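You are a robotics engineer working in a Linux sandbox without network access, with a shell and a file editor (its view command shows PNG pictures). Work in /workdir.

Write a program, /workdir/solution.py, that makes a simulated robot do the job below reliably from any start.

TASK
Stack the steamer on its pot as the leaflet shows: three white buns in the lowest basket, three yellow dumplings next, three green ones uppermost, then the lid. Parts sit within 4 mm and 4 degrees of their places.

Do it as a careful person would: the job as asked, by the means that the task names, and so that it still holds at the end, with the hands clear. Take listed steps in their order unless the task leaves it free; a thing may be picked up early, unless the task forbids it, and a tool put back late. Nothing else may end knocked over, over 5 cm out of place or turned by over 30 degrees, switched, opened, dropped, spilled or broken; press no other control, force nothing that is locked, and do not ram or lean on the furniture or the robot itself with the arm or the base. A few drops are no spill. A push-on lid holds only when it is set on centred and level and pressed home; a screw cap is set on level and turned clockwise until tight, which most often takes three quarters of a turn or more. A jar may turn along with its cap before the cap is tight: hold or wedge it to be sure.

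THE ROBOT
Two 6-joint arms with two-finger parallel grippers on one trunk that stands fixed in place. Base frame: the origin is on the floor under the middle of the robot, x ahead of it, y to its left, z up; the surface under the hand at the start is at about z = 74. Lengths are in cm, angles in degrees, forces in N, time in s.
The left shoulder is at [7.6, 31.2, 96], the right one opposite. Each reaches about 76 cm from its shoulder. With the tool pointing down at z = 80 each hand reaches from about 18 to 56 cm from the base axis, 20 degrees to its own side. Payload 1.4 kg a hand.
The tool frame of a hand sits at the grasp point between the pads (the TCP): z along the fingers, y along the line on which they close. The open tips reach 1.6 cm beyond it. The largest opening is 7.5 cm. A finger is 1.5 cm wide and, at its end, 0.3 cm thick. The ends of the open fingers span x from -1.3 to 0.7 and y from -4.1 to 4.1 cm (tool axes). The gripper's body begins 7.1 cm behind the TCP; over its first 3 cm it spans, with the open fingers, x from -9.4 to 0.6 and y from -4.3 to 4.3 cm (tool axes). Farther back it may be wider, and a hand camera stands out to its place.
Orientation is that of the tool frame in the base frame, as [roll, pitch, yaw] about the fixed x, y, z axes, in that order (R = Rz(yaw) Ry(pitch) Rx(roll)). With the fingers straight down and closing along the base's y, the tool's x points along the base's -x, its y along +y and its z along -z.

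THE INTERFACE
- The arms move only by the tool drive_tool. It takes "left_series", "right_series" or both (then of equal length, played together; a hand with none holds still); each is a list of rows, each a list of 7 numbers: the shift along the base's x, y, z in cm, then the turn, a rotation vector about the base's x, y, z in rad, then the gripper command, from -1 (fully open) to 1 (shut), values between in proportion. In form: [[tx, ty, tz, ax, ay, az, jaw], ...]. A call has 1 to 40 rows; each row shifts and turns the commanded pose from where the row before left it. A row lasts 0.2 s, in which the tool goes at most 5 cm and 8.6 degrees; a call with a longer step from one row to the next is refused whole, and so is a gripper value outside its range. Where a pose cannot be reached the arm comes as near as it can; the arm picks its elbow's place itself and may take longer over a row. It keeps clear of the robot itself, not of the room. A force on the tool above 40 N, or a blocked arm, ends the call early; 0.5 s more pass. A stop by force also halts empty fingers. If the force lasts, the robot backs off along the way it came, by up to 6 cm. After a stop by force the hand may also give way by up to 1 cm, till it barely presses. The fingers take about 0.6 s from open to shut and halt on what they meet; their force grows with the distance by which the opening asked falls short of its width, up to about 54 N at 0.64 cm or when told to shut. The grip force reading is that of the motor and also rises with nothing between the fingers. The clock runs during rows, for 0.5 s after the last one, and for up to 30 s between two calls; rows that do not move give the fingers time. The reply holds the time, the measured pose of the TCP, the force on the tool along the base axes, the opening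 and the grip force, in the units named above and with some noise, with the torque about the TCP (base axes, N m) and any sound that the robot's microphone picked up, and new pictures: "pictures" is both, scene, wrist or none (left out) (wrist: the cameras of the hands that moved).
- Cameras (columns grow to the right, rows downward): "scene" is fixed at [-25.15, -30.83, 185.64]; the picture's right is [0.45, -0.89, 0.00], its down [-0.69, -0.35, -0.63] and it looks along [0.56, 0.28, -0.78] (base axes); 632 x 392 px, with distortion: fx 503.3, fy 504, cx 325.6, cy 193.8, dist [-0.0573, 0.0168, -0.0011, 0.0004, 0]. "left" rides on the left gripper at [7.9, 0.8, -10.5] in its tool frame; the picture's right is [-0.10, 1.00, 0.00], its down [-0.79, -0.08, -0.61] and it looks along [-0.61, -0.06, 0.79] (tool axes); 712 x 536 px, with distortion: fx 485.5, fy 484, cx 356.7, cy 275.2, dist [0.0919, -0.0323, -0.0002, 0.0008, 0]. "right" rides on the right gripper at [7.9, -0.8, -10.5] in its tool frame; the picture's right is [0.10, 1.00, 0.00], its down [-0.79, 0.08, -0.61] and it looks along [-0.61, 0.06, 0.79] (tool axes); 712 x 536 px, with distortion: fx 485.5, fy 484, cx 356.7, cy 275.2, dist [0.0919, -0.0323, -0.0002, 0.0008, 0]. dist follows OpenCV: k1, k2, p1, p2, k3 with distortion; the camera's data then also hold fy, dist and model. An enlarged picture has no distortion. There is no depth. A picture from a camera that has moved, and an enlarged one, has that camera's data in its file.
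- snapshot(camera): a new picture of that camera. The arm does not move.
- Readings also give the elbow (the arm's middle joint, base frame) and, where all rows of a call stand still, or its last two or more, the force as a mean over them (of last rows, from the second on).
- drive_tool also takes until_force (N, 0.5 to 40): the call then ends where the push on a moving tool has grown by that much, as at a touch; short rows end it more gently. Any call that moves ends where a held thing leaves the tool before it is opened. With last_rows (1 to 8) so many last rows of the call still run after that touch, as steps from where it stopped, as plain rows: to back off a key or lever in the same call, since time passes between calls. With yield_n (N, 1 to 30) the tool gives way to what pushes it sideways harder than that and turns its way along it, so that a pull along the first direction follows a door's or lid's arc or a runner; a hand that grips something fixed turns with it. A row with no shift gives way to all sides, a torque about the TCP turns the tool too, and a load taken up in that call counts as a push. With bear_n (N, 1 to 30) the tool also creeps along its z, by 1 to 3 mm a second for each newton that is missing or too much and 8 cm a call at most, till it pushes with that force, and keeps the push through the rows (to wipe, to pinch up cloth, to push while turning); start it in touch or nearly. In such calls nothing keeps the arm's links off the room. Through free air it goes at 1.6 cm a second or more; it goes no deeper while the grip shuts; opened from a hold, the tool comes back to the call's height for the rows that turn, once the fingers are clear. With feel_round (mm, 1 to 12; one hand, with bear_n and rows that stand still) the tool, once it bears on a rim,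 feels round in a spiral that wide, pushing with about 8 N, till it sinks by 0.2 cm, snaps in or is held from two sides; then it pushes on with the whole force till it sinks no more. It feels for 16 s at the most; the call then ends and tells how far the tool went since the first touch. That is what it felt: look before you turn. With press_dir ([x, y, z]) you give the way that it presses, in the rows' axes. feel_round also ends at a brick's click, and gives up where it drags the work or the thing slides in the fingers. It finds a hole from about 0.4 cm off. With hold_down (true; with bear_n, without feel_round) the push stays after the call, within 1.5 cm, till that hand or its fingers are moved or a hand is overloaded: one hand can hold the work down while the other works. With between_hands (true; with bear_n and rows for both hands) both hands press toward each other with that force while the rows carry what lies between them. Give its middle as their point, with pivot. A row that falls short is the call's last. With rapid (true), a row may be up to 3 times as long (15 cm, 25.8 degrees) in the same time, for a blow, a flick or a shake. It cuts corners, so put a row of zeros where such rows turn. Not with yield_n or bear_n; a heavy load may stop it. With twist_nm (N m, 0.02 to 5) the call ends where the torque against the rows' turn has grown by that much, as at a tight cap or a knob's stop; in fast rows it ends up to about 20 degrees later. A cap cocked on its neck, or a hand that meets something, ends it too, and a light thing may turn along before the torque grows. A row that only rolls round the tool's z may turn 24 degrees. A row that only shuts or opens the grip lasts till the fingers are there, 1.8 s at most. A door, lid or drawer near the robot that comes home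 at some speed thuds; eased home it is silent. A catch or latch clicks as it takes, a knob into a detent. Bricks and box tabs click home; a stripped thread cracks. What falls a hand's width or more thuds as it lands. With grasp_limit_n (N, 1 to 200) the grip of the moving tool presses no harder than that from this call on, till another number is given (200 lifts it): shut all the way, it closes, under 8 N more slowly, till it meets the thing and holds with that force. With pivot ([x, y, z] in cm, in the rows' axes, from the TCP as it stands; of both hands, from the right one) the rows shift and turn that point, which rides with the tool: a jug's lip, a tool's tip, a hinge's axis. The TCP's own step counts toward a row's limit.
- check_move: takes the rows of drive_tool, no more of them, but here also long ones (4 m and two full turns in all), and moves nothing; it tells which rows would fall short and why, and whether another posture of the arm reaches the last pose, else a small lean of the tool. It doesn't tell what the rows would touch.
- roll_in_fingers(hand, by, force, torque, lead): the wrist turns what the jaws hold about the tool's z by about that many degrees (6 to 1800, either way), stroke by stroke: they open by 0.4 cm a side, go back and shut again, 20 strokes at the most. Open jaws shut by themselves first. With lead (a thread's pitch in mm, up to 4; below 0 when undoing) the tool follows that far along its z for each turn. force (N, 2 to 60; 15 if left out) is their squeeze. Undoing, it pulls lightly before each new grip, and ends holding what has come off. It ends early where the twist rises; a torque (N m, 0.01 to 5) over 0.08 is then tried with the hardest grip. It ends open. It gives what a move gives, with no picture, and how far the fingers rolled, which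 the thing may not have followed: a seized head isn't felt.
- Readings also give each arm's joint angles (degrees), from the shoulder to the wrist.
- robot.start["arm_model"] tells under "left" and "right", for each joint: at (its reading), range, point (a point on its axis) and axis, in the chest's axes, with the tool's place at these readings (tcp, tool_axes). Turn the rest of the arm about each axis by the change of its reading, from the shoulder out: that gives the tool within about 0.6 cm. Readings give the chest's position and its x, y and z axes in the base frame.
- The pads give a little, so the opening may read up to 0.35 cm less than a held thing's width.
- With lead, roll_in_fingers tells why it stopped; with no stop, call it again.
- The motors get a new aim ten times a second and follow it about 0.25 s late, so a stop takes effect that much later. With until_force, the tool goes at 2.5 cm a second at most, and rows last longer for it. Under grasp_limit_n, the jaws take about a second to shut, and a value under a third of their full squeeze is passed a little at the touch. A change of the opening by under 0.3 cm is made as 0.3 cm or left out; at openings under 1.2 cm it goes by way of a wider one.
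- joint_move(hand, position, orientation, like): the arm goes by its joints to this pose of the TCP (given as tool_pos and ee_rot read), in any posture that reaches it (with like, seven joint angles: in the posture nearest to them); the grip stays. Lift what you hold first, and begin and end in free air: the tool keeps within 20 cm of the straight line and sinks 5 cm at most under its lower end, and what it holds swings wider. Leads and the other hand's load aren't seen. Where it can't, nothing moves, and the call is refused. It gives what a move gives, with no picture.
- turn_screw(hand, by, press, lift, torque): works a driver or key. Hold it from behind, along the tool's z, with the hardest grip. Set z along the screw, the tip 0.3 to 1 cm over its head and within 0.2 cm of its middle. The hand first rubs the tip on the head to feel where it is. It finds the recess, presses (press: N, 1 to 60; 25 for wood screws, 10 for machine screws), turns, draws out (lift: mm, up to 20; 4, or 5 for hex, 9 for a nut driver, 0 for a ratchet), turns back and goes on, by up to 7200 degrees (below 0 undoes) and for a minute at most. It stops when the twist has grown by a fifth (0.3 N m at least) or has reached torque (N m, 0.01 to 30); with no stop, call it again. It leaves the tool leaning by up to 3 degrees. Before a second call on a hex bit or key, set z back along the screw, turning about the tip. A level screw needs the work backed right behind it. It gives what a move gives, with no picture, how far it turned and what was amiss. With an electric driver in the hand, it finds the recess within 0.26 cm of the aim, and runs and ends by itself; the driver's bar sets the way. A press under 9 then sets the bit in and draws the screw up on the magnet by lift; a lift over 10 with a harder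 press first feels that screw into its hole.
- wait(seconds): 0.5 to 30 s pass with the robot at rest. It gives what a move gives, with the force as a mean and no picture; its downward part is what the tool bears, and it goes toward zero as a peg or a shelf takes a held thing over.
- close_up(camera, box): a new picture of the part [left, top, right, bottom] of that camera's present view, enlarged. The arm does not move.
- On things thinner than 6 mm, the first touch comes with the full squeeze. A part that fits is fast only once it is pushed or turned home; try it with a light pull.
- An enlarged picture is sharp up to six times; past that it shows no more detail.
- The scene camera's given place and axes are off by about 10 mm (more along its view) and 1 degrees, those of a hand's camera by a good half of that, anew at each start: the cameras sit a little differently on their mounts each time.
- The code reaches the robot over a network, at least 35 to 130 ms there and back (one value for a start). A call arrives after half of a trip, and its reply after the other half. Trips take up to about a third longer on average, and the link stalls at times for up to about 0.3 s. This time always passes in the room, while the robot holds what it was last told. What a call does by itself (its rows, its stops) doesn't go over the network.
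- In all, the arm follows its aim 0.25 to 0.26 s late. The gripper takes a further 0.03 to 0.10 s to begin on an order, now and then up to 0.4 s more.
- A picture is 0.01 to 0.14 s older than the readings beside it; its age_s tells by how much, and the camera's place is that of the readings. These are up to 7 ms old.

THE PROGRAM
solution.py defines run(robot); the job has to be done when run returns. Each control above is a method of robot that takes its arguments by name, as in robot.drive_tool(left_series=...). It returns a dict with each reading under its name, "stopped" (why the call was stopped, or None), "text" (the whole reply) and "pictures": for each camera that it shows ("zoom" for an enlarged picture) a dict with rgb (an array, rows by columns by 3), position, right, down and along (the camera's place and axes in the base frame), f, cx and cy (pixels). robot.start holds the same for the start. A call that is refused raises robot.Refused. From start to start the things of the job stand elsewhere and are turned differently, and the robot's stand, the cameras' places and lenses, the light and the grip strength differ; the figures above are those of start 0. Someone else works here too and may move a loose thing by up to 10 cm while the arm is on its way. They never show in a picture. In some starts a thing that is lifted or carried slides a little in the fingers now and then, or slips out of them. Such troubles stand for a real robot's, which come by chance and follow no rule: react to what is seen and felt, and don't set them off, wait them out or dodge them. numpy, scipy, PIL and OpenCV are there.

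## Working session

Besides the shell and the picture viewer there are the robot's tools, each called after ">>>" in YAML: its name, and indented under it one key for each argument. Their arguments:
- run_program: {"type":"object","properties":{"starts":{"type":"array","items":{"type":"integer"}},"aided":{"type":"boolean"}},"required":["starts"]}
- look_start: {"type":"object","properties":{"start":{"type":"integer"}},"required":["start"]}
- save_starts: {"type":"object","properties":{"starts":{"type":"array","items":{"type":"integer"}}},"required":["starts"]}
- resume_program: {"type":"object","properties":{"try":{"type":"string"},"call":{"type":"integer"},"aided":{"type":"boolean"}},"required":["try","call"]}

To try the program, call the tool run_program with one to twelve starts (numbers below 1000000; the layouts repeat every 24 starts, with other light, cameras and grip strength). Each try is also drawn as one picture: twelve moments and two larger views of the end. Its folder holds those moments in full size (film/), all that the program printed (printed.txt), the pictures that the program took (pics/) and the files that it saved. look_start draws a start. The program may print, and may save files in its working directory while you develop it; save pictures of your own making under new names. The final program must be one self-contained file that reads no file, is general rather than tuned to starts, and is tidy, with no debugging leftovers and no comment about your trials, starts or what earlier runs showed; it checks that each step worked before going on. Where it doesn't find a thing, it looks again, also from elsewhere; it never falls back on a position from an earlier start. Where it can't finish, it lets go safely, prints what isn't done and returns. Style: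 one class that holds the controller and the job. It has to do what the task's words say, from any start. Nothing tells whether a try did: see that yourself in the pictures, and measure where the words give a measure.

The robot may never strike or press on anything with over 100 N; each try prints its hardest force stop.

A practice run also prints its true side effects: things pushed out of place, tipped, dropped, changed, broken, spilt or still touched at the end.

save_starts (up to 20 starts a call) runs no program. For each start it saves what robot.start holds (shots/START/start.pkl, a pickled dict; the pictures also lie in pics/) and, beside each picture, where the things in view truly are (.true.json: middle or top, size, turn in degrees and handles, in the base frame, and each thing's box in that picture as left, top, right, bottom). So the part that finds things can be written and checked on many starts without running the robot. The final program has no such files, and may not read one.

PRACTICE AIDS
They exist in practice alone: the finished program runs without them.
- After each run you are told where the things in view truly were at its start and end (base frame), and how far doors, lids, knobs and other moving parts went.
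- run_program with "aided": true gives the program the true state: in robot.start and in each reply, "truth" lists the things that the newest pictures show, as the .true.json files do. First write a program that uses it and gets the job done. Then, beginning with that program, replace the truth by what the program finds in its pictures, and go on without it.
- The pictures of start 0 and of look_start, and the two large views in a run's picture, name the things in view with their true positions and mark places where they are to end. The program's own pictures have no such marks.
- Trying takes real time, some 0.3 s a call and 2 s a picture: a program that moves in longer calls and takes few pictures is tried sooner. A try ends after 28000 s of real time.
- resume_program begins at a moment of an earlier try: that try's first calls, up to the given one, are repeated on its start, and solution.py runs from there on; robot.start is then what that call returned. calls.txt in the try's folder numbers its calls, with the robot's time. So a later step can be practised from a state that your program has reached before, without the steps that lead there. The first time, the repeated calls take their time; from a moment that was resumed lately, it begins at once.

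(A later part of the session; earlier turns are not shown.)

```bash
cd /workdir; sed -n 300,470p src/a_head.py; sed -n 1,90p src/d_plan.py
```

```text
    return image[(*layer, np.clip(pixels[..., 1] + 0.5, 0, rows - 1).astype(int),
                  np.clip(pixels[..., 0] + 0.5, 0, columns - 1).astype(int))]


def edge_maps(soft):
    """For eight directions, how surely an edge runs near each pixel (fine and coarse), and the grain."""
    gx, gy = (cv2.Sobel(soft, cv2.CV_32F, *order, scale=0.125) for order in ((1, 0), (0, 1)))
    xx, xy, yy = (cv2.blur((a * b).sum(2), (3, 3)) for a, b in ((gx, gx), (gx, gy), (gy, gy)))
    grain = max(0.12, 2.5 * float(np.sqrt(np.percentile(xx + yy, 30))))
    fine, coarse = [], []
    for c, s, _ in level(np.arange(8) * 22.5).tolist():
        across = c * c * xx + 2 * c * s * xy + s * s * yy
        strength = np.sqrt(np.maximum(across - 4 * (xx + yy - across), 0))
        sure = (255 * strength / (strength + grain)).astype(np.uint8)
        fine.append(cv2.blur(sure, (3, 3)))
        coarse.append(cv2.blur(cv2.dilate(sure, np.ones((7, 7))), (5, 5)))
    return np.array(fine), np.array(coarse), grain


def tint_maps(rgb):
    """Which pixels have which colour, with the greys of the picture taken as neutral."""
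    log = np.log(cv2.GaussianBlur(rgb.astype(np.float32), (0, 0), 1.2) + 6)
    red, blue, light = log[..., 0] - log[..., 1], log[..., 2] - log[..., 1], log.mean(2)
    grey = (light > np.percentile(light, 50)) & (abs(red) < 0.25) & (abs(blue) < 0.3)
    white = light.max()
    if grey.any():
        red, blue, white = red - np.median(red[grey]), blue - np.median(blue[grey]), np.median(light[grey])
    plain, pink = (abs(red) < 0.15) & (blue > -0.2), (red > 0.14) & (blue > -0.22)
    return {"plain": plain, "white": plain & (light > white - 0.6), "green": (red < -0.14) & (blue < -0.25),
            "pink": pink, "golden": pink | (red > 0.03) & (blue < -0.25 - 1.6 * red),
            "bamboo": (red > -0.02) & (blue < -0.16)}


def outline(kind, eye):
    """Points and tangents of the edges that a part shows to an eye, all in the part's frame."""
    shape = SHAPES[kind]
    points, tangents = [], []
    if kind in LAYERS:
        sight = eye - (0, 0, shape.height / 2)
        first = unit(np.cross(sight, (1e-3, 0, 1)))
        circle = level(np.arange(0, 361, 2.0))
        normals = circle[:, :1] * first + circle[:, 1:2] * np.cross(unit(sight), first)
        normals = unit(normals + sight * 0.85 * shape.radius / (sight @ sight))
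        radii, heights = np.array(shape.hull).T
        outermost = (np.outer(norm(normals[:, :2], axis=1), radii) + np.outer(normals[:, 2], heights)).argmax(1)
        edge = np.c_[unit(normals[:, :2]) * radii[outermost, None], heights[outermost]]
        lengths = np.r_[0, np.cumsum(norm(np.cross(np.diff(edge, axis=0), unit(sight)), axis=1))]
        edge = np.stack([np.interp(np.arange(40) / 40 * lengths[-1], lengths, column) for column in edge.T], 1)
        points.append(edge)
        tangents.append(unit(np.roll(edge, 1, 0) - np.roll(edge, -1, 0)))
    else:
        outward = level(np.arange(0, 360, np.clip(norm(eye) / 6, 2, 5)))
        for radius, height, half in shape.rings:
            ring = outward * radius + (0, 0, height)
            sight = unit(eye - ring)
            keep = (sight * outward).sum(1) * (1 if "near" in half else -1) > 0.02
            if "face" in half:
                keep &= sight[:, 2] > 0.25
            points.append(ring[keep])
            tangents.append(np.cross(UP, outward[keep]))
    for radius, bottom, top in shape.sides:
        heights = np.arange(bottom, top, 0.4)
        if norm(eye[:2]) > max(1.1 * radius, 0.5 * eye[2]):
            for side in (-1, 1):
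                angle = bearing(eye) + side * np.degrees(np.arccos(radius / norm(eye[:2])))
                points.append(radius * level(angle) + np.outer(heights, UP))
                tangents.append(np.tile(UP, (len(heights), 1)))
    return np.vstack(points), np.vstack(tangents)


def distance(kind, points):
    """How far points lie outside a part (below 0: inside), in the part's frame."""
    radius, height = np.hypot(points[..., 0], points[..., 1]), points[..., 2]
    least = np.inf
    for inner, outer, bottom, top in SHAPES[kind].solids:
        out = np.maximum(radius - outer, inner - radius) if inner else radius - outer
        up = np.maximum(height - top, bottom - height)
        least = np.minimum(least, np.hypot(np.maximum(out, 0), np.maximum(up, 0)) + np.minimum(np.maximum(out, up), 0))
    return least


def surface(kind):
    """Points on a part's rims, in its frame."""
    circle = level(np.arange(0, 360, 30.0 if kind in LAYERS else 12.0))
    rims = SHAPES[kind].hull[:4] if kind in LAYERS else [(7.0, 0), (7.9, FOOT), SHAPES[kind].rings[0][:2]]
    return np.vstack([radius * circle + (0, 0, height) for radius, height in rims])


def body_grip(kind, heading, tilt, roll):
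    """The tool's pose in the frame of a dumpling or the lid that it holds."""
    hold = HOLDS[kind]
    return tool_pose(hold.height * UP, heading, tilt) @ spin(2, roll) @ frame(np.negative(hold.pinch))


def middle(kind):
    return 0.47 * SHAPES[kind].height * UP


def lowest(kind, pose):
    """The height of a dumpling's lowest point."""
    radii, heights = np.array(SHAPES[kind].hull).T
    return pose[2, 3] + (heights * pose[2, 2] - radii * norm(pose[:2, 2])).min()


def leaning_cost(uprightness):
    """How bad it is to let go of a dumpling that leans, by the cosine of its tilt. A little does not matter."""
    return np.interp(np.degrees(np.arccos(np.clip(uprightness, -1, 1))), (0, 30, 70, 180), (0, 0.3, 2, 4))


def wall_grip(heading, tilt, side):
    """The tool's pose in the frame of a basket whose wall it pinches."""
    height = HOLDS["basket"].height + np.clip(0.02 * (tilt - 45), -0.2, 0.4)
    return tool_pose(WALL * level(heading + 90 * side) + 0.15 * level(heading) + np.outer(height, UP), heading, tilt)


def blocks(kind, points, eye):
    """Which points a part hides from an eye, all in the part's frame."""
    ray = eye - points
    hidden = np.zeros(len(points), bool)
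    a, b = (ray[:, :2] ** 2).sum(1) + 1e-9, (ray[:, :2] * points[:, :2]).sum(1)
    for inner, outer, bottom, top in SHAPES[kind].solids:
        radius = (inner + outer) / 2 if inner else outer - 0.15
        root = np.sqrt(np.maximum(b * b - a * ((points[:, :2] ** 2).sum(1) - radius ** 2), 0))
        enter, leave = (-b - root) / a, (-b + root) / a
        for first, last in ((enter, enter), (leave, leave)) if inner else ((enter, leave),):
            first, last = np.maximum(first, 0), np.minimum(last, 1)
            heights = points[:, 2] + np.array([first, last]) * ray[:, 2]
            hidden |= (root > 0) & (first <= last) & (heights.max(0) > bottom + 0.05) & (heights.min(0) < top - 0.12)
    return hidden


def edge_pixels(view, pose, points, tangents):
    """Pixels of edge points of a part at a pose in the camera's frame, and the normals there."""
    pixels = project(view, apply(pose, points))
    along = unit(project(view, apply(pose, points + 0.05 * tangents)) - pixels)
    return pixels, along[..., ::-1] * (1, -1)


def edge_score(view, maps, poses, points, tangents):
    """For each pose, the summed edge strength under the outline and the number of points in view."""
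    normals = edge_pixels(view, poses[len(poses) // 2], points, tangents)[1]
    directions = np.round(bearing(normals) / 22.5).astype(int) % 8
    pixels = project(view, apply(poses, points))
    shown = lookup(view.clear, pixels) > 0
    return (lookup(maps, pixels, directions) * shown).sum(1) / 255, shown.sum(1)


def trace(view, pixels, normals, reach):
    """How far along each normal the picture's edge lies, and whether there is one."""
    offsets = np.arange(-reach - 1, reach + 1.1, 0.5)
    line = pixels[:, None] + offsets[:, None] * normals[:, None]
    along = normals[:, None, ::-1] * (1, -1)
    colours = sum(cv2.remap(view.soft, (line + k * along).astype(np.float32), None, cv2.INTER_LINEAR)
                  for k in (-2, 0, 2)) / 3
    slope, offsets = norm(colours[:, 2:] - colours[:, :-2], axis=2), offsets[1:-1]
    peaks = (slope[:, 1:-1] >= slope[:, :-2]) & (slope[:, 1:-1] >= slope[:, 2:])
    best = np.argmax(peaks * slope[:, 1:-1] * np.exp(-0.5 * (offsets[1:-1] / reach) ** 2), 1)
    rows = np.arange(len(pixels))
    before, at, after = (slope[rows, best + k] for k in range(3))
    shift = 0.25 * (before - after) / np.minimum(before - 2 * at + after, -1e-6)
    return offsets[best + 1] + np.clip(shift, -0.25, 0.25), peaks[rows, best] & (at > view.grain)


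    # ------------------------------------------------------------ planning
    def solve(self, hand, poses):
        """The joint readings at which the tool truly has these poses, and the room to the limits."""
        aim = poses
        for _ in range(4):
            joints, room = inverse(hand, aim)
            aim = poses @ inv(self.tool(hand, joints=joints)) @ forward(hand, joints)
        return joints, room

    def reach(self, hand, pose):
        joints, room = self.solve(hand, pose)
        if room < -0.25:
            raise Setback(f"the {hand} hand does not reach {pose[:3, 3].round(1)}")
        return joints

    def over(self, hand, pose, height):
        """Tool poses a height above others, tipped up as far as the arm's stretch needs."""
        lacking = 0.8 - self.solve(hand, above(hand, pose, height))[1] if height else 0
        return above(hand, pose, height, np.clip(5 * lacking, 0, 3 * height))

    def arm_balls(self, hand, joints):
        """Balls that cover an arm with its fingers and its load."""
        centres, radii = self.bulk(hand, joints)
        points = [(x, y, z) for x, z in ((0, 0), (-1, -3), (-1, -6), (-4, -5)) for y in (-3, 0, 3)]
        load = self.arms[hand].load
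        if load:
            points = np.vstack([points, apply(self.own_pose(load), surface(load.kind)[::2])])
        return np.vstack([centres, apply(self.tool(hand, joints=joints), points)]), np.r_[radii, [1.8] * len(points)]

    def clearance(self, hand, joints, opening, skip=None, load=None, other=()):
        """For each row of joints, the least gap between the arm and the room.

        skip is a thing to leave out, load one that rides in the hand, other rows of the other arm's joints.
        """
        points = np.vstack([finger(side, opening) for side in (-1, 1)])
        if load:
            points = np.vstack([points, apply(self.own_pose(load), surface(load.kind))])
        centres, radii = self.bulk(hand, joints)
        radii = np.r_[np.zeros(len(points)), radii + 0.2]
        points = np.concatenate([apply(self.tool(hand, joints=joints), points), centres], 1)
        height = points[..., 2]
        gaps = np.minimum(height - TABLE, np.maximum(points[..., 0] - TRUNK_FRONT, height - TRUNK_TOP))
        if self.board is not None:
            gaps = np.minimum(gaps, np.maximum(self.beyond_board(points), height - BOARD_TOP))
        if self.leaflet is not None:
            local = apply(inv(self.leaflet), points)
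            before = local[..., 1] + LEAFLET_LEAN * local[..., 2]
            gaps = np.minimum(gaps, np.max([before, height - LEAFLET_TOP, abs(local[..., 0]) - 32], 0))
        for thing in self.things:
            if thing is not skip and not thing.hand:
                near = abs(points - self.place(thing)).max(-1) < SHAPES[thing.kind].radius + 9
                gaps[near] = np.minimum(gaps[near], distance(thing.kind, apply(inv(self.pose(thing)), points[near])))
        balls = [(centres, sizes + ARM_MARGIN) for centres, sizes in (self.arm_balls(OTHER[hand], j) for j in other)]
        if self.base.thing:
            wire = np.c_[np.vstack([HANDLE, -HANDLE]), np.full(2 * len(HANDLE), HANDLE_HEIGHT)]
            balls.append((apply(frame(self.place(self.base.thing), self.handles * UP), wire), np.full(len(wire), 0.8)))
        for centres, sizes in balls:
            near = np.all((points > centres.min(0) - 12) & (points < centres.max(0) + 12), -1)
            gaps[near] = np.minimum(gaps[near], (cdist(points[near], centres) - sizes).min(1))
        return (gaps - radii).min(1)

    def rate(self, hand, poses, opening, lift, skip=None):
        """How good tool poses are to come down to from lift above: by their gaps and by the arm's room."""
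        gap, room = np.full((2, len(poses)), np.inf)
        some = np.flatnonzero(inverse(hand, poses)[1] > -4)
        for share in (0, 0.3, 1):
            for rows in np.array_split(some, len(some) // 400 + 1) if len(some) else ():
                joints, spare = self.solve(hand, self.over(hand, poses[rows], share * lift))
                room[rows] = np.minimum(room[rows], spare)
                if (spare > 0).any():
                    rows, joints = rows[spare > 0], joints[spare > 0]
                    gap[rows] = np.minimum(gap[rows], self.clearance(hand, joints, opening, skip))
            some = some[(room[some] > 0) & (gap[some] > -0.1)]
        merit = np.full(len(poses), -np.inf)
        merit[some] = np.interp(gap[some], (-0.1, 0.5, 2), (-0.6, 0.7, 1.4)) + 0.25 * np.minimum(room[some], 1.2)
        return merit

    def rate_slot(self, hand, slot, poses, skip=None):
        """Rate tool poses at a slot, each at its best height for letting go: (merits, heights)."""
        drops = np.array(DROPS if slot.kind in LAYERS else [0])
        opening = HOLDS[slot.kind].loose
        merits = np.array([self.rate(hand, frame(drop * UP) @ poses, opening, slot.lift, skip) - 0.9 * drop
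                           for drop in drops])
        return merits.max(0), drops[merits.argmax(0)]

    def plan_round(self, hand, thing, slot):
        """The best hold of a dumpling or the lid. It keeps its tilt and roll, but may be turned on the way.

        A roll lifts one finger over the rim of the basket. A shumai's straight sides are taken without it.
        """
```

```bash
cd /workdir; cat src/f_job.py
```

```text
    # ------------------------------------------------------------ surveying
    def survey(self):
        """Look over the table from both sides, learn the arms' errors and find all parts."""
        views = []
        for hand in HANDS:
            self.drive(hand, [inverse(hand, tool_pose(*PARKED[hand]))[0]], 4.0)
        for hand in HANDS:
            for pose in SURVEY[hand]:
                self.drive(hand, [inverse(hand, tool_pose(*pose))[0]], 4.0)
                views.append(self.look(hand))
            self.drive(hand, [inverse(hand, tool_pose(*PARKED[hand]))[0]], 4.0)
        self.take_stock(views)
        self.take_pot(views if self.of_kind("pot") else self.seek("pot"))
        self.recover()
        self.find_board()
        self.homes = [self.place(thing) for thing in self.things if thing.kind in ("basket", "lid")]

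    def take_stock(self, views):
        now = self.posture
        for hand in HANDS:
            self.learn_fingertips([view for view in views if view.hand == hand])
        self.rough_in(views)
        self.covariance *= 3
        for hand in HANDS:
            self.learn_fingertips([view for view in views if view.hand == hand])
        for view in views:
            self.enter(view)
        for kind, count in PARTS.items():
            self.discover(kind, views, count)
        for view in views:
            self.study(view)
        self.assume(now)

    def take_pot(self, views):
        """Make the pot that these views show the base of the stack. The leaflet stands behind it."""
        self.base.thing, now = self.of_kind("pot")[0], self.posture
        self.handles = self.read_handles(views, self.base.thing)
        if self.leaflet is None:
            self.leaflet = frame(self.place(self.base.thing), self.handles * UP) @ frame((0, -LEAFLET_BEHIND, 0))
        before = apply(inv(self.leaflet), [self.place(self.base.thing)])[0, 1]
        self.leaflet = self.leaflet @ frame((0, min(before - SHAPES["pot"].radius, 0), 0))
        self.assume(now)

    def of_kind(self, kind):
        return [thing for thing in self.things if thing.kind == kind]

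    def lose(self, thing):
        """Strike off a thing that is not where it was thought to be."""
        self.last_places[thing.kind] = self.place(thing)
        self.things.remove(thing)
        for slot in (self.base, *self.slots):
            if slot.thing is thing:
                slot.thing = None

    def peer(self, target, steepness, views):
        """Add a view of a place to others, from somewhere else than they were taken, if there is such a post."""
        last = views[-1].hand if views else None
        for hand in sorted(HANDS, key=lambda name: norm(target - shoulder(name)) + 15 * (name == last)):
            with suppress(Setback):
                self.watch(hand, self.viewpoint(hand, target, steepness, unlike=[view.pose[:3, 3] for view in views]))
                views.append(self.look(hand))
                return

    def seek(self, kind):
        """Look for a missing part: round the place where it was, then all over the table. Returns its views."""
        targets = [(np.array([x, y, TABLE]), steepness, np.inf) for steepness in (60, 80) for x, y in SEARCH_PLACES]
        if kind in self.last_places:
            place = self.last_places.pop(kind)
            below = [self.place(t)[2] for t in self.things if norm((self.place(t) - place)[:2]) < WALL]
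            targets[:0] = [(np.array([*place[:2], max(below, default=TABLE) + 2]), 65, 20)] * 3
        views, tried = [], np.full((1, 3), np.inf)
        for target, steepness, reach in targets:
            self.peer(target, steepness, views)
            places = self.free_places(kind, target, reach)
            scores = self.search(kind, views[-8:], places) * (cdist(places, tried).min(1) > 2)
            print("seek", kind, target.round(1), scores.max(initial=0).round(2), len(places) and places[scores.argmax()].round(1))  # DEV
            if scores.max(initial=0) > 0.5:
                tried, close = np.vstack([tried, places[scores.argmax()]]), []
                for steepness in (70, 50, 40, 40) if kind in LAYERS else (60, 50):
                    self.peer(tried[-1] + middle(kind), steepness, close)
                now = self.posture
                found = self.discover(kind, close, 1, tried[-1], 3, RESTS.get(kind, ()))
                for view in close if found else ():
                    self.study(view)
                self.assume(now)
                if found:
                    return close
                views += close
        raise Impasse(f"a {kind} is not to be found")

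    # ------------------------------------------------------------ the leaflet
    def lay_out(self):
        """The leaflet's steps, each a list of slots to fill."""
        def slot(kind, below, offset=(0, 0, 0)):
            lift = 5.8 if kind in LAYERS else FOOT + 3.0
            self.slots.append(Record(kind=kind, below=below, offset=offset, lift=lift, thing=None, tries=0))
            return self.slots[-1]

        steps, below = [], self.base
        for kind in LAYERS:
            below = slot("basket", below)
            steps += [[below], [slot(kind, below, RING * level(angle)) for angle in (-90, 30, 150)]]
        return steps + [[slot("lid", below)]]

    def slot_places(self, slot):
        """Where a slot's part belongs, as told by the part below it and as told by the pot."""
        below = slot.below.thing
        middle = self.place(below) + (FLOOR if slot.kind in LAYERS else SHAPES[below.kind].height - FOOT) * UP
        turn = wrap(self.slat_bearing(below) - self.handles, 180) if below.kind == "basket" else 0
        bases = frame([middle, (*self.place(self.base.thing)[:2], middle[2])], np.outer(self.handles + np.r_[turn, 0], UP))
        return apply(bases, [slot.offset])[:, 0]

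    def slot_pose(self, slot):
        """The pose to aim at: between the two places, as far as the play of a seat allows."""
        near, far = self.slot_places(slot)
        play = np.inf if slot.kind in LAYERS else 0.12
        return frame(near + unit(far - near) * min(0.5 * norm(far - near), play), self.handles * UP)

    def misfit(self, slot):
        """How far a slot's part is off: sideways, in height, in tilt and in the turn of its slats."""
        pose = self.pose(slot.thing)
        off = pose[:3, 3] - self.slot_places(slot)
        turn = wrap(self.slat_bearing(slot.thing) - self.handles, 180) if slot.kind == "basket" else 0
        return np.array([norm(off[:, :2], axis=1).max(), abs(off[0, 2]), np.degrees(norm(pose[:2, 2])), abs(turn)])

    def is_right(self, slot):
        """Whether a placed part is to stay. The limits widen with each new try."""
        limits = np.array(SOFT_LIMITS if slot.kind in LAYERS else LIMITS)
        return (self.misfit(slot) < limits * (0.9 + 0.1 * slot.tries)).all()

    def seat(self, slot):
        """Learn from a basket's being seated: it is level, at a known height over the part below."""
        def seating(state):
            return (inv(self.pose(slot.below.thing, state)) @ self.pose(slot.thing, state))[..., 2, [0, 1, 3]]

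        if slot.kind == "basket":
            height = SHAPES[slot.below.kind].height - FOOT
            self.correct(seating, np.array([0, 0, height]), np.diag([0.003, 0.003, 0.02]) ** 2)

    # ------------------------------------------------------------ picking and placing
    def lift_for(self, thing):
        """How far above its grip the hand must be to clear a thing, and the basket that it may lie in."""
        within = any(norm((self.place(thing) - self.place(basket))[:2]) < WALL for basket in self.of_kind("basket"))
        return 5.8 if within and thing.kind in LAYERS else LIFT

    def confirm(self, hand, thing):
        """Look whether a thing and its loose neighbours are still where they were."""
        self.look(hand)
        for other in self.things:
            loose = other is thing or not (self.is_placed(other) or self.riders(other))
            if loose and other.misses and norm(self.place(other) - self.place(thing)) < 15:
                self.lose(other)
                raise Setback(f"a {other.kind} is no longer where it was")

    def inspect(self, thing, hands):
        """Measure how a thing lies in the hand, where it may have slid."""
        self.loosen(thing, CARRIED)
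        seen = [thing in self.look(hand).seen for hand in hands]
        if thing.misses and not any(seen):
            raise Setback(f"the {thing.kind} is not seen in the {thing.hand} hand")

    def pick(self, thing, plan):
        hand, lift, hold = plan.hand, self.lift_for(thing), HOLDS[thing.kind]
        grasp = frame(-self.centre(thing)) @ self.pose(thing) @ plan.grip

        def goal(height):
            return self.over(hand, frame(self.centre(thing)) @ grasp, height)

        self.open(hand, plan.opening)
        self.travel(hand, self.reach(hand, goal(lift)))
        thing.misses = 0
        self.confirm(hand, thing)
        self.settle(hand, goal(lift), ROUGH, tries=3)
        self.arms[hand].retreat = lift
        self.slide(hand, goal(0.9))
        self.confirm(hand, thing)
        self.settle(hand, goal(0), GRASPING, hovering=True)
        self.settle(hand, goal(0), GRASPING)
        if norm(step(self.tool(hand), goal(0))[:3]) > 0.6:
            raise Setback(f"the {hand} hand does not get to the {thing.kind}")
        width = self.close(hand, thing.kind)
        print("closed", thing.kind, width, step(self.tool(hand), goal(0)).round(2))  # DEV
        if not hold.widths[0] < width < hold.widths[1]:
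            self.open(hand, plan.opening)
            self.loosen(thing, NUDGED)
            raise Setback(f"the fingers missed the {thing.kind}")
        self.take_up(thing, plan)
        if thing.kind in LAYERS:
            self.look(hand)
        held = self.own_pose(thing)
        self.withdraw(hand)
        if self.posture[hand].opening < width - 0.25:
            self.inspect(thing, (hand,))
            if norm(step(held, self.own_pose(thing))[:3]) > 1:
                raise Setback(f"the {thing.kind} hangs too loosely in the {hand} hand")

    def take_up(self, thing, plan):
        """Hand a thing over to the fingers, which have drawn it to their middle."""
        arm = self.arms[plan.hand]
        for slot in self.slots:
            if slot.thing is thing:
                slot.thing = None
        held = inv(self.tool(plan.hand)) @ self.pose(thing) @ plan.tipping
        held[1, 3] -= (held @ inv(plan.tipping) @ plan.grip)[1, 3]
        self.reset(thing, held, SLID if thing.kind == "basket" else (0.08, 0.05, 0.08, 2, 2), plan.hand)
        thing.slats_doubt += 4 ** 2
        arm.load = thing
        if thing.kind in LAYERS:
            depth = np.r_[0.06 * (inv(held) @ self.mount(plan.hand))[:3, 3], 0, 0, 0]
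            self.forget(arm.errors["illusion"], np.diag(ARM_ERRORS["illusion"][1]) ** 2 + np.outer(depth, depth))

    def put(self, thing, slot, post):
        """Carry the held thing to its slot and let go there, while the other hand watches from its post."""
        hand, observer = thing.hand, OTHER[thing.hand]

        def goal(height):
            return self.over(hand, frame(lead) @ self.slot_pose(slot) @ setting @ inv(self.own_pose(thing)), height)

        def settle(height, tolerance, **options):
            return self.settle(hand, goal(height), tolerance, self.own_pose(thing)[:3, 3], **options)

        def sunk():
            return self.sunk(hand, goal(0), self.own_pose(thing)[:3, 3])

        def lower(leeway):
            for _ in range(3):
                if sunk()[1] > self.posture[hand].joints[1] + 0.3:
                    self.drive(hand, [sunk()], 0.3)
                landing = self.tool(hand, joints=sunk()) @ self.own_pose(thing)
                if norm(step(self.slot_pose(slot), landing)[:2]) > leeway:
                    break

        def inspect(*hands):
            self.inspect(thing, hands)
            if slot.below.thing.misses and not self.riders(slot.below.thing):
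                self.look(observer)
            if slot.below.thing.misses > 1:
                raise Setback(f"the {slot.below.kind} is no longer where it was")

        setting, lead = self.plan_setting(thing, slot), np.zeros(3)
        for _ in range(3):
            self.travel(hand, self.reach(hand, goal(slot.lift + 0.5)))
            post = self.stand_by(observer, slot, goal(0), post)
            inspect(hand, observer)
            setting = self.plan_setting(thing, slot)
            if norm(step(self.tool(hand), goal(slot.lift))) < 10:
                break
        settle(slot.lift, ROUGH)
        self.arms[hand].retreat = slot.lift
        if thing.kind in LAYERS:
            self.slide(hand, goal(1.0))
            settle(0, AIMING, hovering=True)
            gap = self.clearance(hand, sunk()[None], HOLDS[thing.kind].loose)[0]
            setting[2, 3] = min(setting[2, 3] + np.clip(RIM_GAP - gap, 0, DROPS[1]), DROPS[-1])
            print("   gap %.2f drop %.2f" % (gap, setting[2, 3]))  # DEV
            settle(0, AIMING, hovering=True, tries=3)
            lower(np.inf)
            settle(0, SETTING, tries=3)
        else:
            for _ in range(4):
                self.slide(hand, goal(FOOT + 0.8))
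                inspect(observer)
                setting = self.plan_setting(thing, slot)
                settle(0, SEATING, hovering=True)
                lower(0.22)
                self.inspect(thing, (observer,))
                error = step(self.slot_pose(slot), self.pose(thing))
                turn = wrap(self.slat_bearing(thing) - self.handles, 180) if thing.kind == "basket" else 0
                print("seated?", error.round(2), round(turn, 1))  # DEV
                if error[2] < 0.45 and norm(error[:2]) < 0.2 and abs(turn) < 1.5:
                    break
                lead[:2] -= 0.4 * np.clip(error[:2], -0.3, 0.3)
        self.release(hand, self.slot_pose(slot)[2, 3], slot)

    def release(self, hand, height, slot=None):
        """Let go of what a hand holds, which then rests at a height, and draw the hand away."""
        thing = self.arms[hand].load
        self.hand_over(thing, height, slot)
        joints = self.solve(hand, np.array([self.tool(hand), *self.way_out(hand)]))[0]
        openings = HOLDS[thing.kind].loose + np.array([0.8, 0.4, 0])
        gaps = np.array([self.clearance(hand, joints, opening, thing).min() for opening in openings])
        self.open(hand, openings[np.argmax(gaps > min(gaps[-1] - 0.03, 0.45))])
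        print("   release", self.robot.n, gaps.round(2), self.posture[hand].opening)  # DEV
        self.withdraw(hand)

    def hand_over(self, thing, height, slot):
        self.leave(thing, height, (0.15, 0.15, 0.03, 0.5, 0.5) if thing.kind in LAYERS else (0.2, 0.2, 0.25, 2, 2))
        thing.slats_doubt += 2 ** 2
        if slot:
            slot.thing = thing
            slot.tries += 1
            self.loosen(slot.below.thing, (0.04, 0.04, 0, 0, 0))

    def way_out(self, hand):
        """Poses by which empty fingers leave a thing: back along their length, then up."""
        back = self.tool(hand) @ frame((0, 0, -1.5))
        return self.over(hand, back, 1.2), self.over(hand, back, self.arms[hand].retreat)

    def withdraw(self, hand):
        """Take the hand up out of what it is in."""
        arm = self.arms[hand]
        if arm.retreat:
            poses = [self.over(hand, self.tool(hand), arm.retreat)] if arm.load else self.way_out(hand)
            arm.retreat = 0
            self.slide(hand, *poses)

    def watch(self, hand, post):
        """Bring a hand's camera to a post, with the fingers out of its view."""
        if abs(self.posture[hand].joints - post).max() > 5:
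            self.travel(hand, post)
        if self.arms[hand].jaw > -1:
            self.open(hand, FULL_OPENING)

    def stand_by(self, observer, slot, end, post=None):
        """Watch a slot from a post that is clear of the other hand, which lets go there in the pose end."""
        hand = OTHER[observer]
        busy = [self.solve(hand, self.over(hand, end, height))[0] for height in (0, slot.lift + 0.5)]
        if post is None or self.clearance(observer, post[None], FULL_OPENING, other=busy)[0] < 1.5:
            target = self.place(slot.below.thing) + 7 * UP
            post = self.viewpoint(observer, target, 22 if slot.kind in LAYERS else 50, busy)
        self.watch(observer, post)
        return post

    def put_aside(self, hand):
        """Set what a hand holds down at a free home. A dumpling may roll there, so it has to be found anew."""
        thing = self.arms[hand].load
        pose = self.plan_aside(thing)
        self.travel(hand, self.reach(hand, self.over(hand, pose, LIFT)))
        self.arms[hand].retreat = LIFT
        self.slide(hand, self.over(hand, pose, 0.8))
        self.settle(hand, pose, SETTING)
        self.release(hand, BOARD_TOP if thing.kind in LAYERS else TABLE)
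        self.loosen(thing, NUDGED)
        if thing.kind in LAYERS:
            self.lose(thing)

    # ------------------------------------------------------------ the job
    def choose(self, slot):
        """The part for a slot, and the plan for it. One that has strayed into the basket comes first."""
        free = [slot.thing] if slot.thing else [t for t in self.of_kind(slot.kind) if not self.is_placed(t)]
        strays = [thing for thing in free if norm((self.place(thing) - self.place(self.base.thing))[:2]) < WALL]
        options = []
        for thing in sorted(strays or free, key=lambda t: -self.place(t)[1]):
            plan = self.plan(thing, slot)
            options.append((plan.merit, thing, plan))
            if plan.end is None: print("plan stray", thing.kind, self.centre(thing).round(1), plan.hand, round(plan.merit, 2), round(plan.opening, 1), plan.note)  # DEV
            if plan.end is not None: print("plan", thing.kind, self.place(thing).round(1), plan.hand, round(plan.merit, 2), round(plan.opening, 1),  # DEV
                  "tilt", np.degrees(np.arccos(-plan.end[2, 2])).round(), "incline", np.degrees(np.arcsin(plan.end[2, 1])).round(), "lean", norm(step(np.eye(4), plan.tipping)[3:]).round(),  # DEV
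                  "heads", bearing((self.pose(thing) @ plan.grip)[:3, 2]).round(), bearing(plan.end[:3, 2]).round())  # DEV
            if plan.merit > 0.8:
                break
        merit, thing, plan = max(options, key=lambda option: option[0])
        if not np.isfinite(merit):
            raise Setback(f"no hold was found for a {slot.kind}")
        return thing, plan

    def fill(self, slot):
        self.recover()
        thing, plan = self.choose(slot)
        if plan.end is None:
            self.pick(thing, plan)
            self.put_aside(plan.hand)
            raise Setback(f"a stray {thing.kind} had to go back to the board first")
        post = self.stand_by(OTHER[plan.hand], slot, plan.end)
        self.pick(thing, plan)
        self.put(thing, slot, post)

    def review(self, slots):
        """Look at the parts of a step with both cameras, until each has been seen twice."""
        things = [slot.thing for slot in slots]
        target = np.mean([self.place(thing) for thing in things], 0) + 3 * UP
        hands = sorted(HANDS, key=lambda hand: norm(self.tool(hand)[:3, 3] - target))
        views = []
        for hand in hands * 2:
            with suppress(Setback):
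                steepness = 70 if slots[0].kind in LAYERS else 55
                self.watch(hand, self.viewpoint(hand, target, steepness, unlike=[view.pose[:3, 3] for view in views]))
                views.append(self.look(hand))
                for thing in things:
                    if thing.misses and not any(thing in view.seen for view in views):
                        self.loosen(thing, SLID)
                        self.study(views[-1])
            sightings = [sum(thing in view.seen for view in views) for thing in things]
            if min(sightings) >= 2:
                break
        for slot in slots: print("reviewed", slot.kind, self.misfit(slot).round(2), sightings)  # DEV
        for thing, count in zip(things, sightings):
            if not count:
                if thing.misses:
                    self.lose(thing)
                raise Setback(f"the {thing.kind} is not seen at its place")

    def free_hands(self):
        for hand in HANDS:
            self.withdraw(hand)
            if self.arms[hand].load:
                self.put_aside(hand)

    def recover(self):
        """Get ready for a pick: the hands are free, and all parts are known."""
        self.free_hands()
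        for thing in list(self.things):
            if thing.misses > 1 and not self.is_placed(thing) and not self.riders(thing):
                self.lose(thing)
        for kind, count in PARTS.items():
            while len(self.of_kind(kind)) < count:
                views = self.seek(kind)
                if kind == "pot":
                    self.take_pot(views)

    def complete(self, slots):
        """Do one step of the leaflet, and mend it until it is right."""
        for _ in range(8 + 2 * len(slots)):
            try:
                for slot in slots:
                    if not slot.thing:
                        self.fill(slot)
                self.free_hands()
                self.review(slots)
                wrong = [slot for slot in slots if not self.is_right(slot)]
                if not wrong:
                    self.seat(slots[0])
                    return
                for slot in wrong:
                    self.fill(slot)
            except Setback as setback:
                print(setback)
        raise Impasse(f"the step with the {slots[0].kind} did not succeed")

    def run(self):
        steps, done = self.lay_out(), []
        try:
            self.survey()
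            for slots in steps:
                self.complete(slots)
                done += [slot for slot in slots if (self.misfit(slot) < TASK_LIMITS).all()]
        except (Setback, Impasse, self.robot.Refused) as trouble:
            print("Stopped:", trouble)
        try:
            self.free_hands()
            for hand in HANDS:
                self.travel(hand, inverse(hand, tool_pose(*PARKED[hand]))[0])
        except (Setback, self.robot.Refused) as trouble:
            print("The hands are not parked:", trouble)
        undone = [slot.kind for slot in self.slots if slot not in done]
        print("Not in place: " + ", ".join(undone) if undone else "The steamer is stacked.")


def run(robot):
    Steamer(robot).run()
```

```bash
cd /workdir; cat src/e_move.py; ls runs | tail -30
```

```text
    # ------------------------------------------------------------ moving
    def take_in(self, reply, hand=None, path=()):
        """Note a reply's readings. The slack in a joint's gear follows the way that it last went."""
        posture = {}
        for name in HANDS:
            joints, slack = self.read_joints(reply, name), self.posture[name].slack
            stops = [self.posture[name].joints, *(path[:-1] if name == hand else ()), joints]
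            for change in np.diff(stops, axis=0):
                slack = np.clip(slack - change / BACKLASH, -1, 1)
            posture[name] = Record(joints=joints, slack=slack, opening=reply[name + "_gripper_width"])
        self.assume(posture)

    def series(self, hand, rows):
        jaw = self.arms[hand].jaw
        return {hand + "_series": [[*row[:3].tolist(), *np.radians(row[3:]).tolist(), jaw] for row in rows]}

    def play(self, hand, rows, path=(), **options):
        """Send rows to a hand. Whatever ends them early is a setback."""
        for first in range(0, len(rows), 40):
            reply = self.robot.drive_tool(**self.series(hand, rows[first:first + 40]), **options)
            self.take_in(reply, hand, path)
            short = reply["stopped"] or "short by" in reply["text"]
            if short: print("SHORT", self.robot.n, reply["stopped"], [l for l in reply["text"].split("\n") if "short by" in l])  # DEV
            if self.has_lost_load(hand):
                thing, self.arms[hand].load = self.arms[hand].load, None
                self.realign(hand, reply)
                self.lose(thing)
                raise Setback(f"the {thing.kind} slipped out of the {hand} hand")
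            if short:
                self.realign(hand, reply)
                raise Setback(f"the {hand} hand was stopped")

    def realign(self, hand, reply):
        """After a call that ended early, give the arm a known aim again, at which it stays where it is."""
        joints = self.posture[hand].joints
        self.arms[hand].aim = joints + self.lag(hand, joints, np.zeros(6))
        pose = forward(hand, self.arms[hand].aim)
        angles = Rotation.from_matrix(pose[:3, :3]).as_euler("xyz", degrees=True)
        with suppress(self.robot.Refused):
            self.take_in(self.robot.joint_move(hand=hand, position=pose[:3, 3].tolist(), orientation=angles.tolist(),
                                               like=list(reply[hand + "_joint angles"])))

    def has_lost_load(self, hand):
        load = self.arms[hand].load
        return bool(load) and self.posture[hand].opening < HOLDS[load.kind].widths[0]

    def lag(self, hand, joints, way):
        """How far each joint's aim must lie beyond it for it to move that way (0: to stay put)."""
        arm = self.arms[hand]
        own, load = weight_torques(hand, joints), np.zeros(6)
        if arm.load:
            centre = apply(self.own_pose(arm.load), [2 * UP])[0]
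            load = weight_torques(hand, joints, [(6, centre, HOLDS[arm.load.kind].mass)])
        friction = FRICTION + DRAG * abs(own + load) + arm.extra_lag[(way > 0).astype(int), np.arange(6)]
        return way * friction - DROOP * own - GIVE * load

    def learn_lag(self, hand, way):
        """Explain where the joints that moved have stopped: by a drift of the commanded pose, else by friction."""
        arm, joints = self.arms[hand], self.posture[hand].joints
        surprise = abs(way) * np.clip(arm.aim - joints - self.lag(hand, joints, way), -3, 3)
        drifts = inv(step(forward(hand, arm.aim), forward(hand, arm.aim + 0.01 * np.eye(6))).T / 0.01) * DRIFT
        felt = drifts * abs(way)[:, None]
        drift = drifts @ felt.T @ np.linalg.solve(felt @ felt.T + 0.3 ** 2 * np.eye(6), surprise)
        arm.aim = arm.aim - drift
        arm.extra_lag[(way > 0).astype(int), np.arange(6)] += 0.25 * np.clip(way * (surprise - drift), -0.6, 0.6)

    def drive(self, hand, path, pace):
        """Follow joint waypoints at pace (cm a row). Each joint's aim leads it by its lag."""
        arm = self.arms[hand]
        start = joints = self.posture[hand].joints
        aims = [arm.aim]
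        for goal in path:
            way = np.sign(goal - joints) * (abs(goal - joints) > 0.03)
            if way.any():
                ahead, needed = aims[-1] - joints, self.lag(hand, goal, way)
                stuck = (abs(goal - joints) < 1) & (way * (ahead - needed) > 0) & (abs(ahead - needed) < 1.5)
                taut = joints + np.where(stuck, ahead, self.lag(hand, joints, 0.85 * way))
                aims += self.subdivide(hand, aims[-1], taut, 4.5, ease=False)
                aims += self.subdivide(hand, taut, goal + np.where(stuck, ahead, needed), pace, ease=True)
                start, joints = joints, goal
        if len(aims) > 1:
            poses = forward(hand, np.array(aims + aims[-1:]))
            arm.aim = aims[-1]
            self.play(hand, step(poses[:-1], poses[1:]), path)
            moved = self.posture[hand].joints - start
            self.learn_lag(hand, np.sign(moved) * (abs(moved) > (0.25 if len(path) == 1 else 1.5)))

    @staticmethod
    def subdivide(hand, start, end, pace, ease):
        """Aims from start to end, one a row."""
        shares = np.linspace(0, 1, 41)
        poses = forward(hand, start + shares[:, None] * (end - start))
        steps = step(poses[:-1], poses[1:])
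        rows = np.r_[0, np.cumsum(np.maximum(norm(steps[:, :3], axis=1), norm(steps[:, 3:], axis=1) / 1.8))] / pace
        times = np.linspace(0, 1, int(rows[-1] * (1.5 if ease else 1)) + 2)[1:]
        if ease:
            times = times ** 2 * (3 - 2 * times)
        return [start + share * (end - start) for share in np.interp(times * rows[-1], rows, shares)]

    def travel(self, hand, joints):
        """Go a long way. If the other arm is in the way and free, it is parked first."""
        try:
            path = self.route(hand, joints)
        except Setback:
            if self.arms[OTHER[hand]].load:
                raise
            self.park(OTHER[hand])
            path = self.route(hand, joints)
        self.drive(hand, path, 2.5 if self.arms[hand].load else 4.0)

    def park(self, hand):
        self.drive(hand, self.route(hand, inverse(hand, tool_pose(*PARKED[hand]))[0]), 4.0)

    def slide(self, hand, *poses):
        """Go a short way, slowly and straight."""
        self.drive(hand, self.solve(hand, np.array(poses))[0], 0.8)

    def sunk(self, hand, goal, point):
        """The joints at which the shoulder alone has lowered a point of the tool to the height of its goal."""
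        joints = self.posture[hand].joints
        for _ in range(2):
            heights = apply(self.tool(hand, joints=joints + np.outer((0, 1), SHOULDER_LIFT)), [point])[:, 0, 2]
            joints = joints + SHOULDER_LIFT * (apply(goal, [point])[0, 2] - heights[0]) / (heights[1] - heights[0])
        return joints

    def settle(self, hand, goal, tolerance, point=(0, 0, 0), tries=6, hovering=False):
        """Trim a point of the tool onto its goal, or, hovering, to where the shoulder will lower it onto it.

        Shoulder and elbow move in jerks, so they are used last.
        """
        for _ in range(tries):
            joints = self.sunk(hand, goal, point) if hovering else self.posture[hand].joints
            poses = self.tool(hand, joints=joints + 0.1 * np.eye(7, 6, -1)) @ frame(point)
            error = step(poses[0], goal @ frame(point)) / tolerance
            if abs(error).max() < 1:
                return True
            for used in ((1, hovering, 0, 1, 1, 1), (1, 1, 0, 1, 1, 1), (1, 1, 1, 1, 1, 1)):
                slopes = step(poses[0], poses[1:]).T / 0.1 / np.array(tolerance)[:, None] * used
                change = np.linalg.solve(slopes.T @ slopes + 0.05 * np.eye(6), slopes.T @ error)
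                if abs(error - slopes @ change).max() < 0.7:
                    break
            change[abs(slopes * change).max(0) < 0.3] = 0
            change *= min(1, 5 / (abs(change).max() + 1e-9))
            if hovering and abs(change[1]) < 0.4:
                change[1] = 0
            change += (change != 0) * BACKLASH * (self.posture[hand].slack + np.sign(change))
            self.drive(hand, [self.posture[hand].joints + change], 0.6)
        return False

    def open(self, hand, opening):
        self.arms[hand].jaw = max(1 - 2 * opening / FULL_OPENING, -1.0)
        self.arms[hand].load = None
        self.play(hand, np.zeros((3, 6)))

    def close(self, hand, kind):
        """Shut the fingers in one go with a limited force. Returns the width at which they halt."""
        self.arms[hand].jaw = 1.0
        self.play(hand, np.zeros((18, 6)), grasp_limit_n=HOLDS[kind].force)
        return self.posture[hand].opening

    def look(self, hand):
        self.take_in(self.robot.wait(seconds=0.5))
        return self.study(self.develop(hand, self.robot.snapshot(camera=hand)["pictures"][hand]))

032_start2
032_start6
032_start8
033_start25
033_start27
033_start28
033_start31
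033_start32
033_start34
033_start36
033_start39
033_start40
033_start41
033_start42
033_start43
034_start1
034_start2
034_start3
035_start25
035_start27
035_start36
035_start39
035_start43
035_start44
035_start45
035_start47
035_start48
035_start49
035_start50
035_start51
```

```bash
cd /workdir/runs; cat 035_start49/printed.txt | tail; grep -n -v -E "^   (route|viewpoint)|^look|^study" 035_start49/dev.log | tail -50 | cut -c1-220; ls 035_start49 | head -20
```

```text
calls 426 clock 840.1 cpu 111
252:   settleH 374 True 0 [ 0.06  0.03 -0.   -0.99  1.19 -0.18] -> [ 0.06  0.03 -0.   -0.99  1.19 -0.18]
253:   settle 376 True 2 [-0.01 -0.02 -0.73 -1.38  1.77 -0.18] -> [-0.1  -0.04  0.01 -1.17  1.6  -0.18]
254:closed shumai 3.02 [-0.02  0.01  0.35 -0.84  1.11 -0.18]
255:   look 379 r t746 1 | ba 0.71/10 e[ 0.09  0.03 -0.04] tl0/0
256:   setting merit 0.06 [0.  0.  0.8 0.  0.  3. ] held [   1.46   -0.03    2.17  -36.38 -135.67   12.56]
258:   look 384 r t753 4 | ba 0.97/2 e[ 0.04  0.03 -0.03] tl0/0 | sh 0.92/2 e[ 0.01  0.07 -0.03] tl0/0 | sh 1.00/2 e[-0.13  0.06 -0.04] tl0/0 | sh* 0.88/4 e[-0.22  0.01  0.12] tl7/6
259:   look 386 l t755 5 | ba 0.97/0 e[ 0.09 -0.   -0.  ] tl0/0 | sh 0.86/1 e[ 0.07  0.04 -0.  ] tl0/0 | sh 0.91/1 e[-0.08  0.02 -0.01] tl0/0 | sh* 1.00/2 e[-0.07  0.12  0.17] tl6/6
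260:   setting merit -0.10 [0.  0.  0.8 0.  0.  3. ] held [   1.31    0.02    2.2   -36.46 -136.31   12.65]
261:   settle 386 True 0 [-0.08 -0.09 -0.44 -0.65  0.91  0.49] -> [-0.08 -0.09 -0.44 -0.65  0.91  0.49]
262:   settleH 388 True 1 [ 0.1   0.18  0.   -0.04 -0.12  0.18] -> [-0.05  0.05  0.   -0.16  0.08  0.1 ]
263:   gap 0.38 drop 0.80
264:   settleH 388 True 0 [-0.05  0.05  0.   -0.16  0.08  0.1 ] -> [-0.05  0.05  0.   -0.16  0.08  0.1 ]
265:   settle 390 True 1 [-0.11  0.02 -0.31 -0.33  0.36  0.11] -> [-0.09 -0.01 -0.25 -0.3   0.32  0.09]
266:   release 391 [0.38 0.44 0.52] 4.13
269:   look 397 r t781 7 | ba 0.94/6 e[ 0.09 -0.02  0.01] tl0/0 | sh 0.78/1 e[0.08 0.03 0.  ] tl0/0 | sh 0.88/3 e[-0.08  0.02 -0.01] tl0/0 | sh 0.78/2 e[-0.01  0.05 -0.01] tl0/0 | sl -0.3 sh0.76 n5791 est -0.6
272:   look 401 l t786 5 | ba 0.97/3 e[ 0.09 -0.01  0.01] tl0/0 | sh 0.78/13 e[ 0.08  0.06 -0.  ] tl0/0 | sh 0.88/10 e[-0.01  0.15 -0.02] tl0/0 | sh 0.93/3 e[-0.08  0.03 -0.  ] tl0/0 | sl -0.3 sh0.92 n8960 est -0.6
273:reviewed shumai [0.18 0.02 0.14 0.  ] [2, 2, 2]
274:reviewed shumai [0.2  0.01 0.3  0.  ] [2, 2, 2]
275:reviewed shumai [0.14 0.04 0.2  0.  ] [2, 2, 2]
276:plan basket [80.5 15.6 74. ] left 0.62 4.0 tilt 60.0 incline 0.0 lean 24.0 heads 17.0 31.0
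280:   look 409 l t808 0 | ba 0.41/5 MISS | ba 0.84/52 MISS
281:a basket is no longer where it was
284:   look 414 l t818 0 | 
285:seek basket [80.5 15.6 76. ] 0.66 [87.8 14.2 74. ]
288:   look 418 l t822 0 | 
291:   look 422 r t826 2 | ba 0.95/3 e[ 0.1  -0.02  0.  ] tl0/0 | sh 0.72/0 e[ 0.09  0.04 -0.01] tl0/0
292:discover basket [87.75 14.2  74.  ] 0.75 | 0.74 0/47 g0.0 [0.97 0.89]
293:   look 418 l t826 1 | sl -1.0 sh0.92 n8760 est -1.0
294:   look 422 r t826 3 | ba 0.95/2 e[ 0.1  -0.02 -0.  ] tl0/0 | sh 0.80/1 e[ 0.09  0.04 -0.01] tl0/0 | sl -1.2 sh0.85 n6527 est -1.1
295:plan basket [87.8 14.2 74. ] left -inf 4.0 tilt 12.0 incline 0.0 lean 0.0 heads -0.0 0.0
296:no hold was found for a basket
297:plan basket [87.8 14.2 74. ] left -inf 4.0 tilt 12.0 incline 0.0 lean 0.0 heads -0.0 0.0
298:no hold was found for a basket
299:plan basket [87.8 14.2 74. ] left -inf 4.0 tilt 12.0 incline 0.0 lean 0.0 heads -0.0 0.0
300:no hold was found for a basket
301:plan basket [87.8 14.2 74. ] left -inf 4.0 tilt 12.0 incline 0.0 lean 0.0 heads -0.0 0.0
302:no hold was found for a basket
303:plan basket [87.8 14.2 74. ] left -inf 4.0 tilt 12.0 incline 0.0 lean 0.0 heads -0.0 0.0
304:no hold was found for a basket
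305:plan basket [87.8 14.2 74. ] left -inf 4.0 tilt 12.0 incline 0.0 lean 0.0 heads -0.0 0.0
306:no hold was found for a basket
307:plan basket [87.8 14.2 74. ] left -inf 4.0 tilt 12.0 incline 0.0 lean 0.0 heads -0.0 0.0
308:no hold was found for a basket
309:plan basket [87.8 14.2 74. ] left -inf 4.0 tilt 12.0 incline 0.0 lean 0.0 heads -0.0 0.0
310:no hold was found for a basket
311:plan basket [87.8 14.2 74. ] left -inf 4.0 tilt 12.0 incline 0.0 lean 0.0 heads -0.0 0.0
312:no hold was found for a basket
313:Stopped: the step with the basket did not succeed
316:Not in place: basket, green, green, green, lid
317:END 426 840.1
calls.txt
dev.log
events.pkl
film
film.png
moves.pkl
pics
printed.txt
solution.py
v047.jpg
v051.jpg
v061.jpg
v063.jpg
v067.jpg
v071.jpg
v078.jpg
v082.jpg
v089.jpg
v092.jpg
v102.jpg
```

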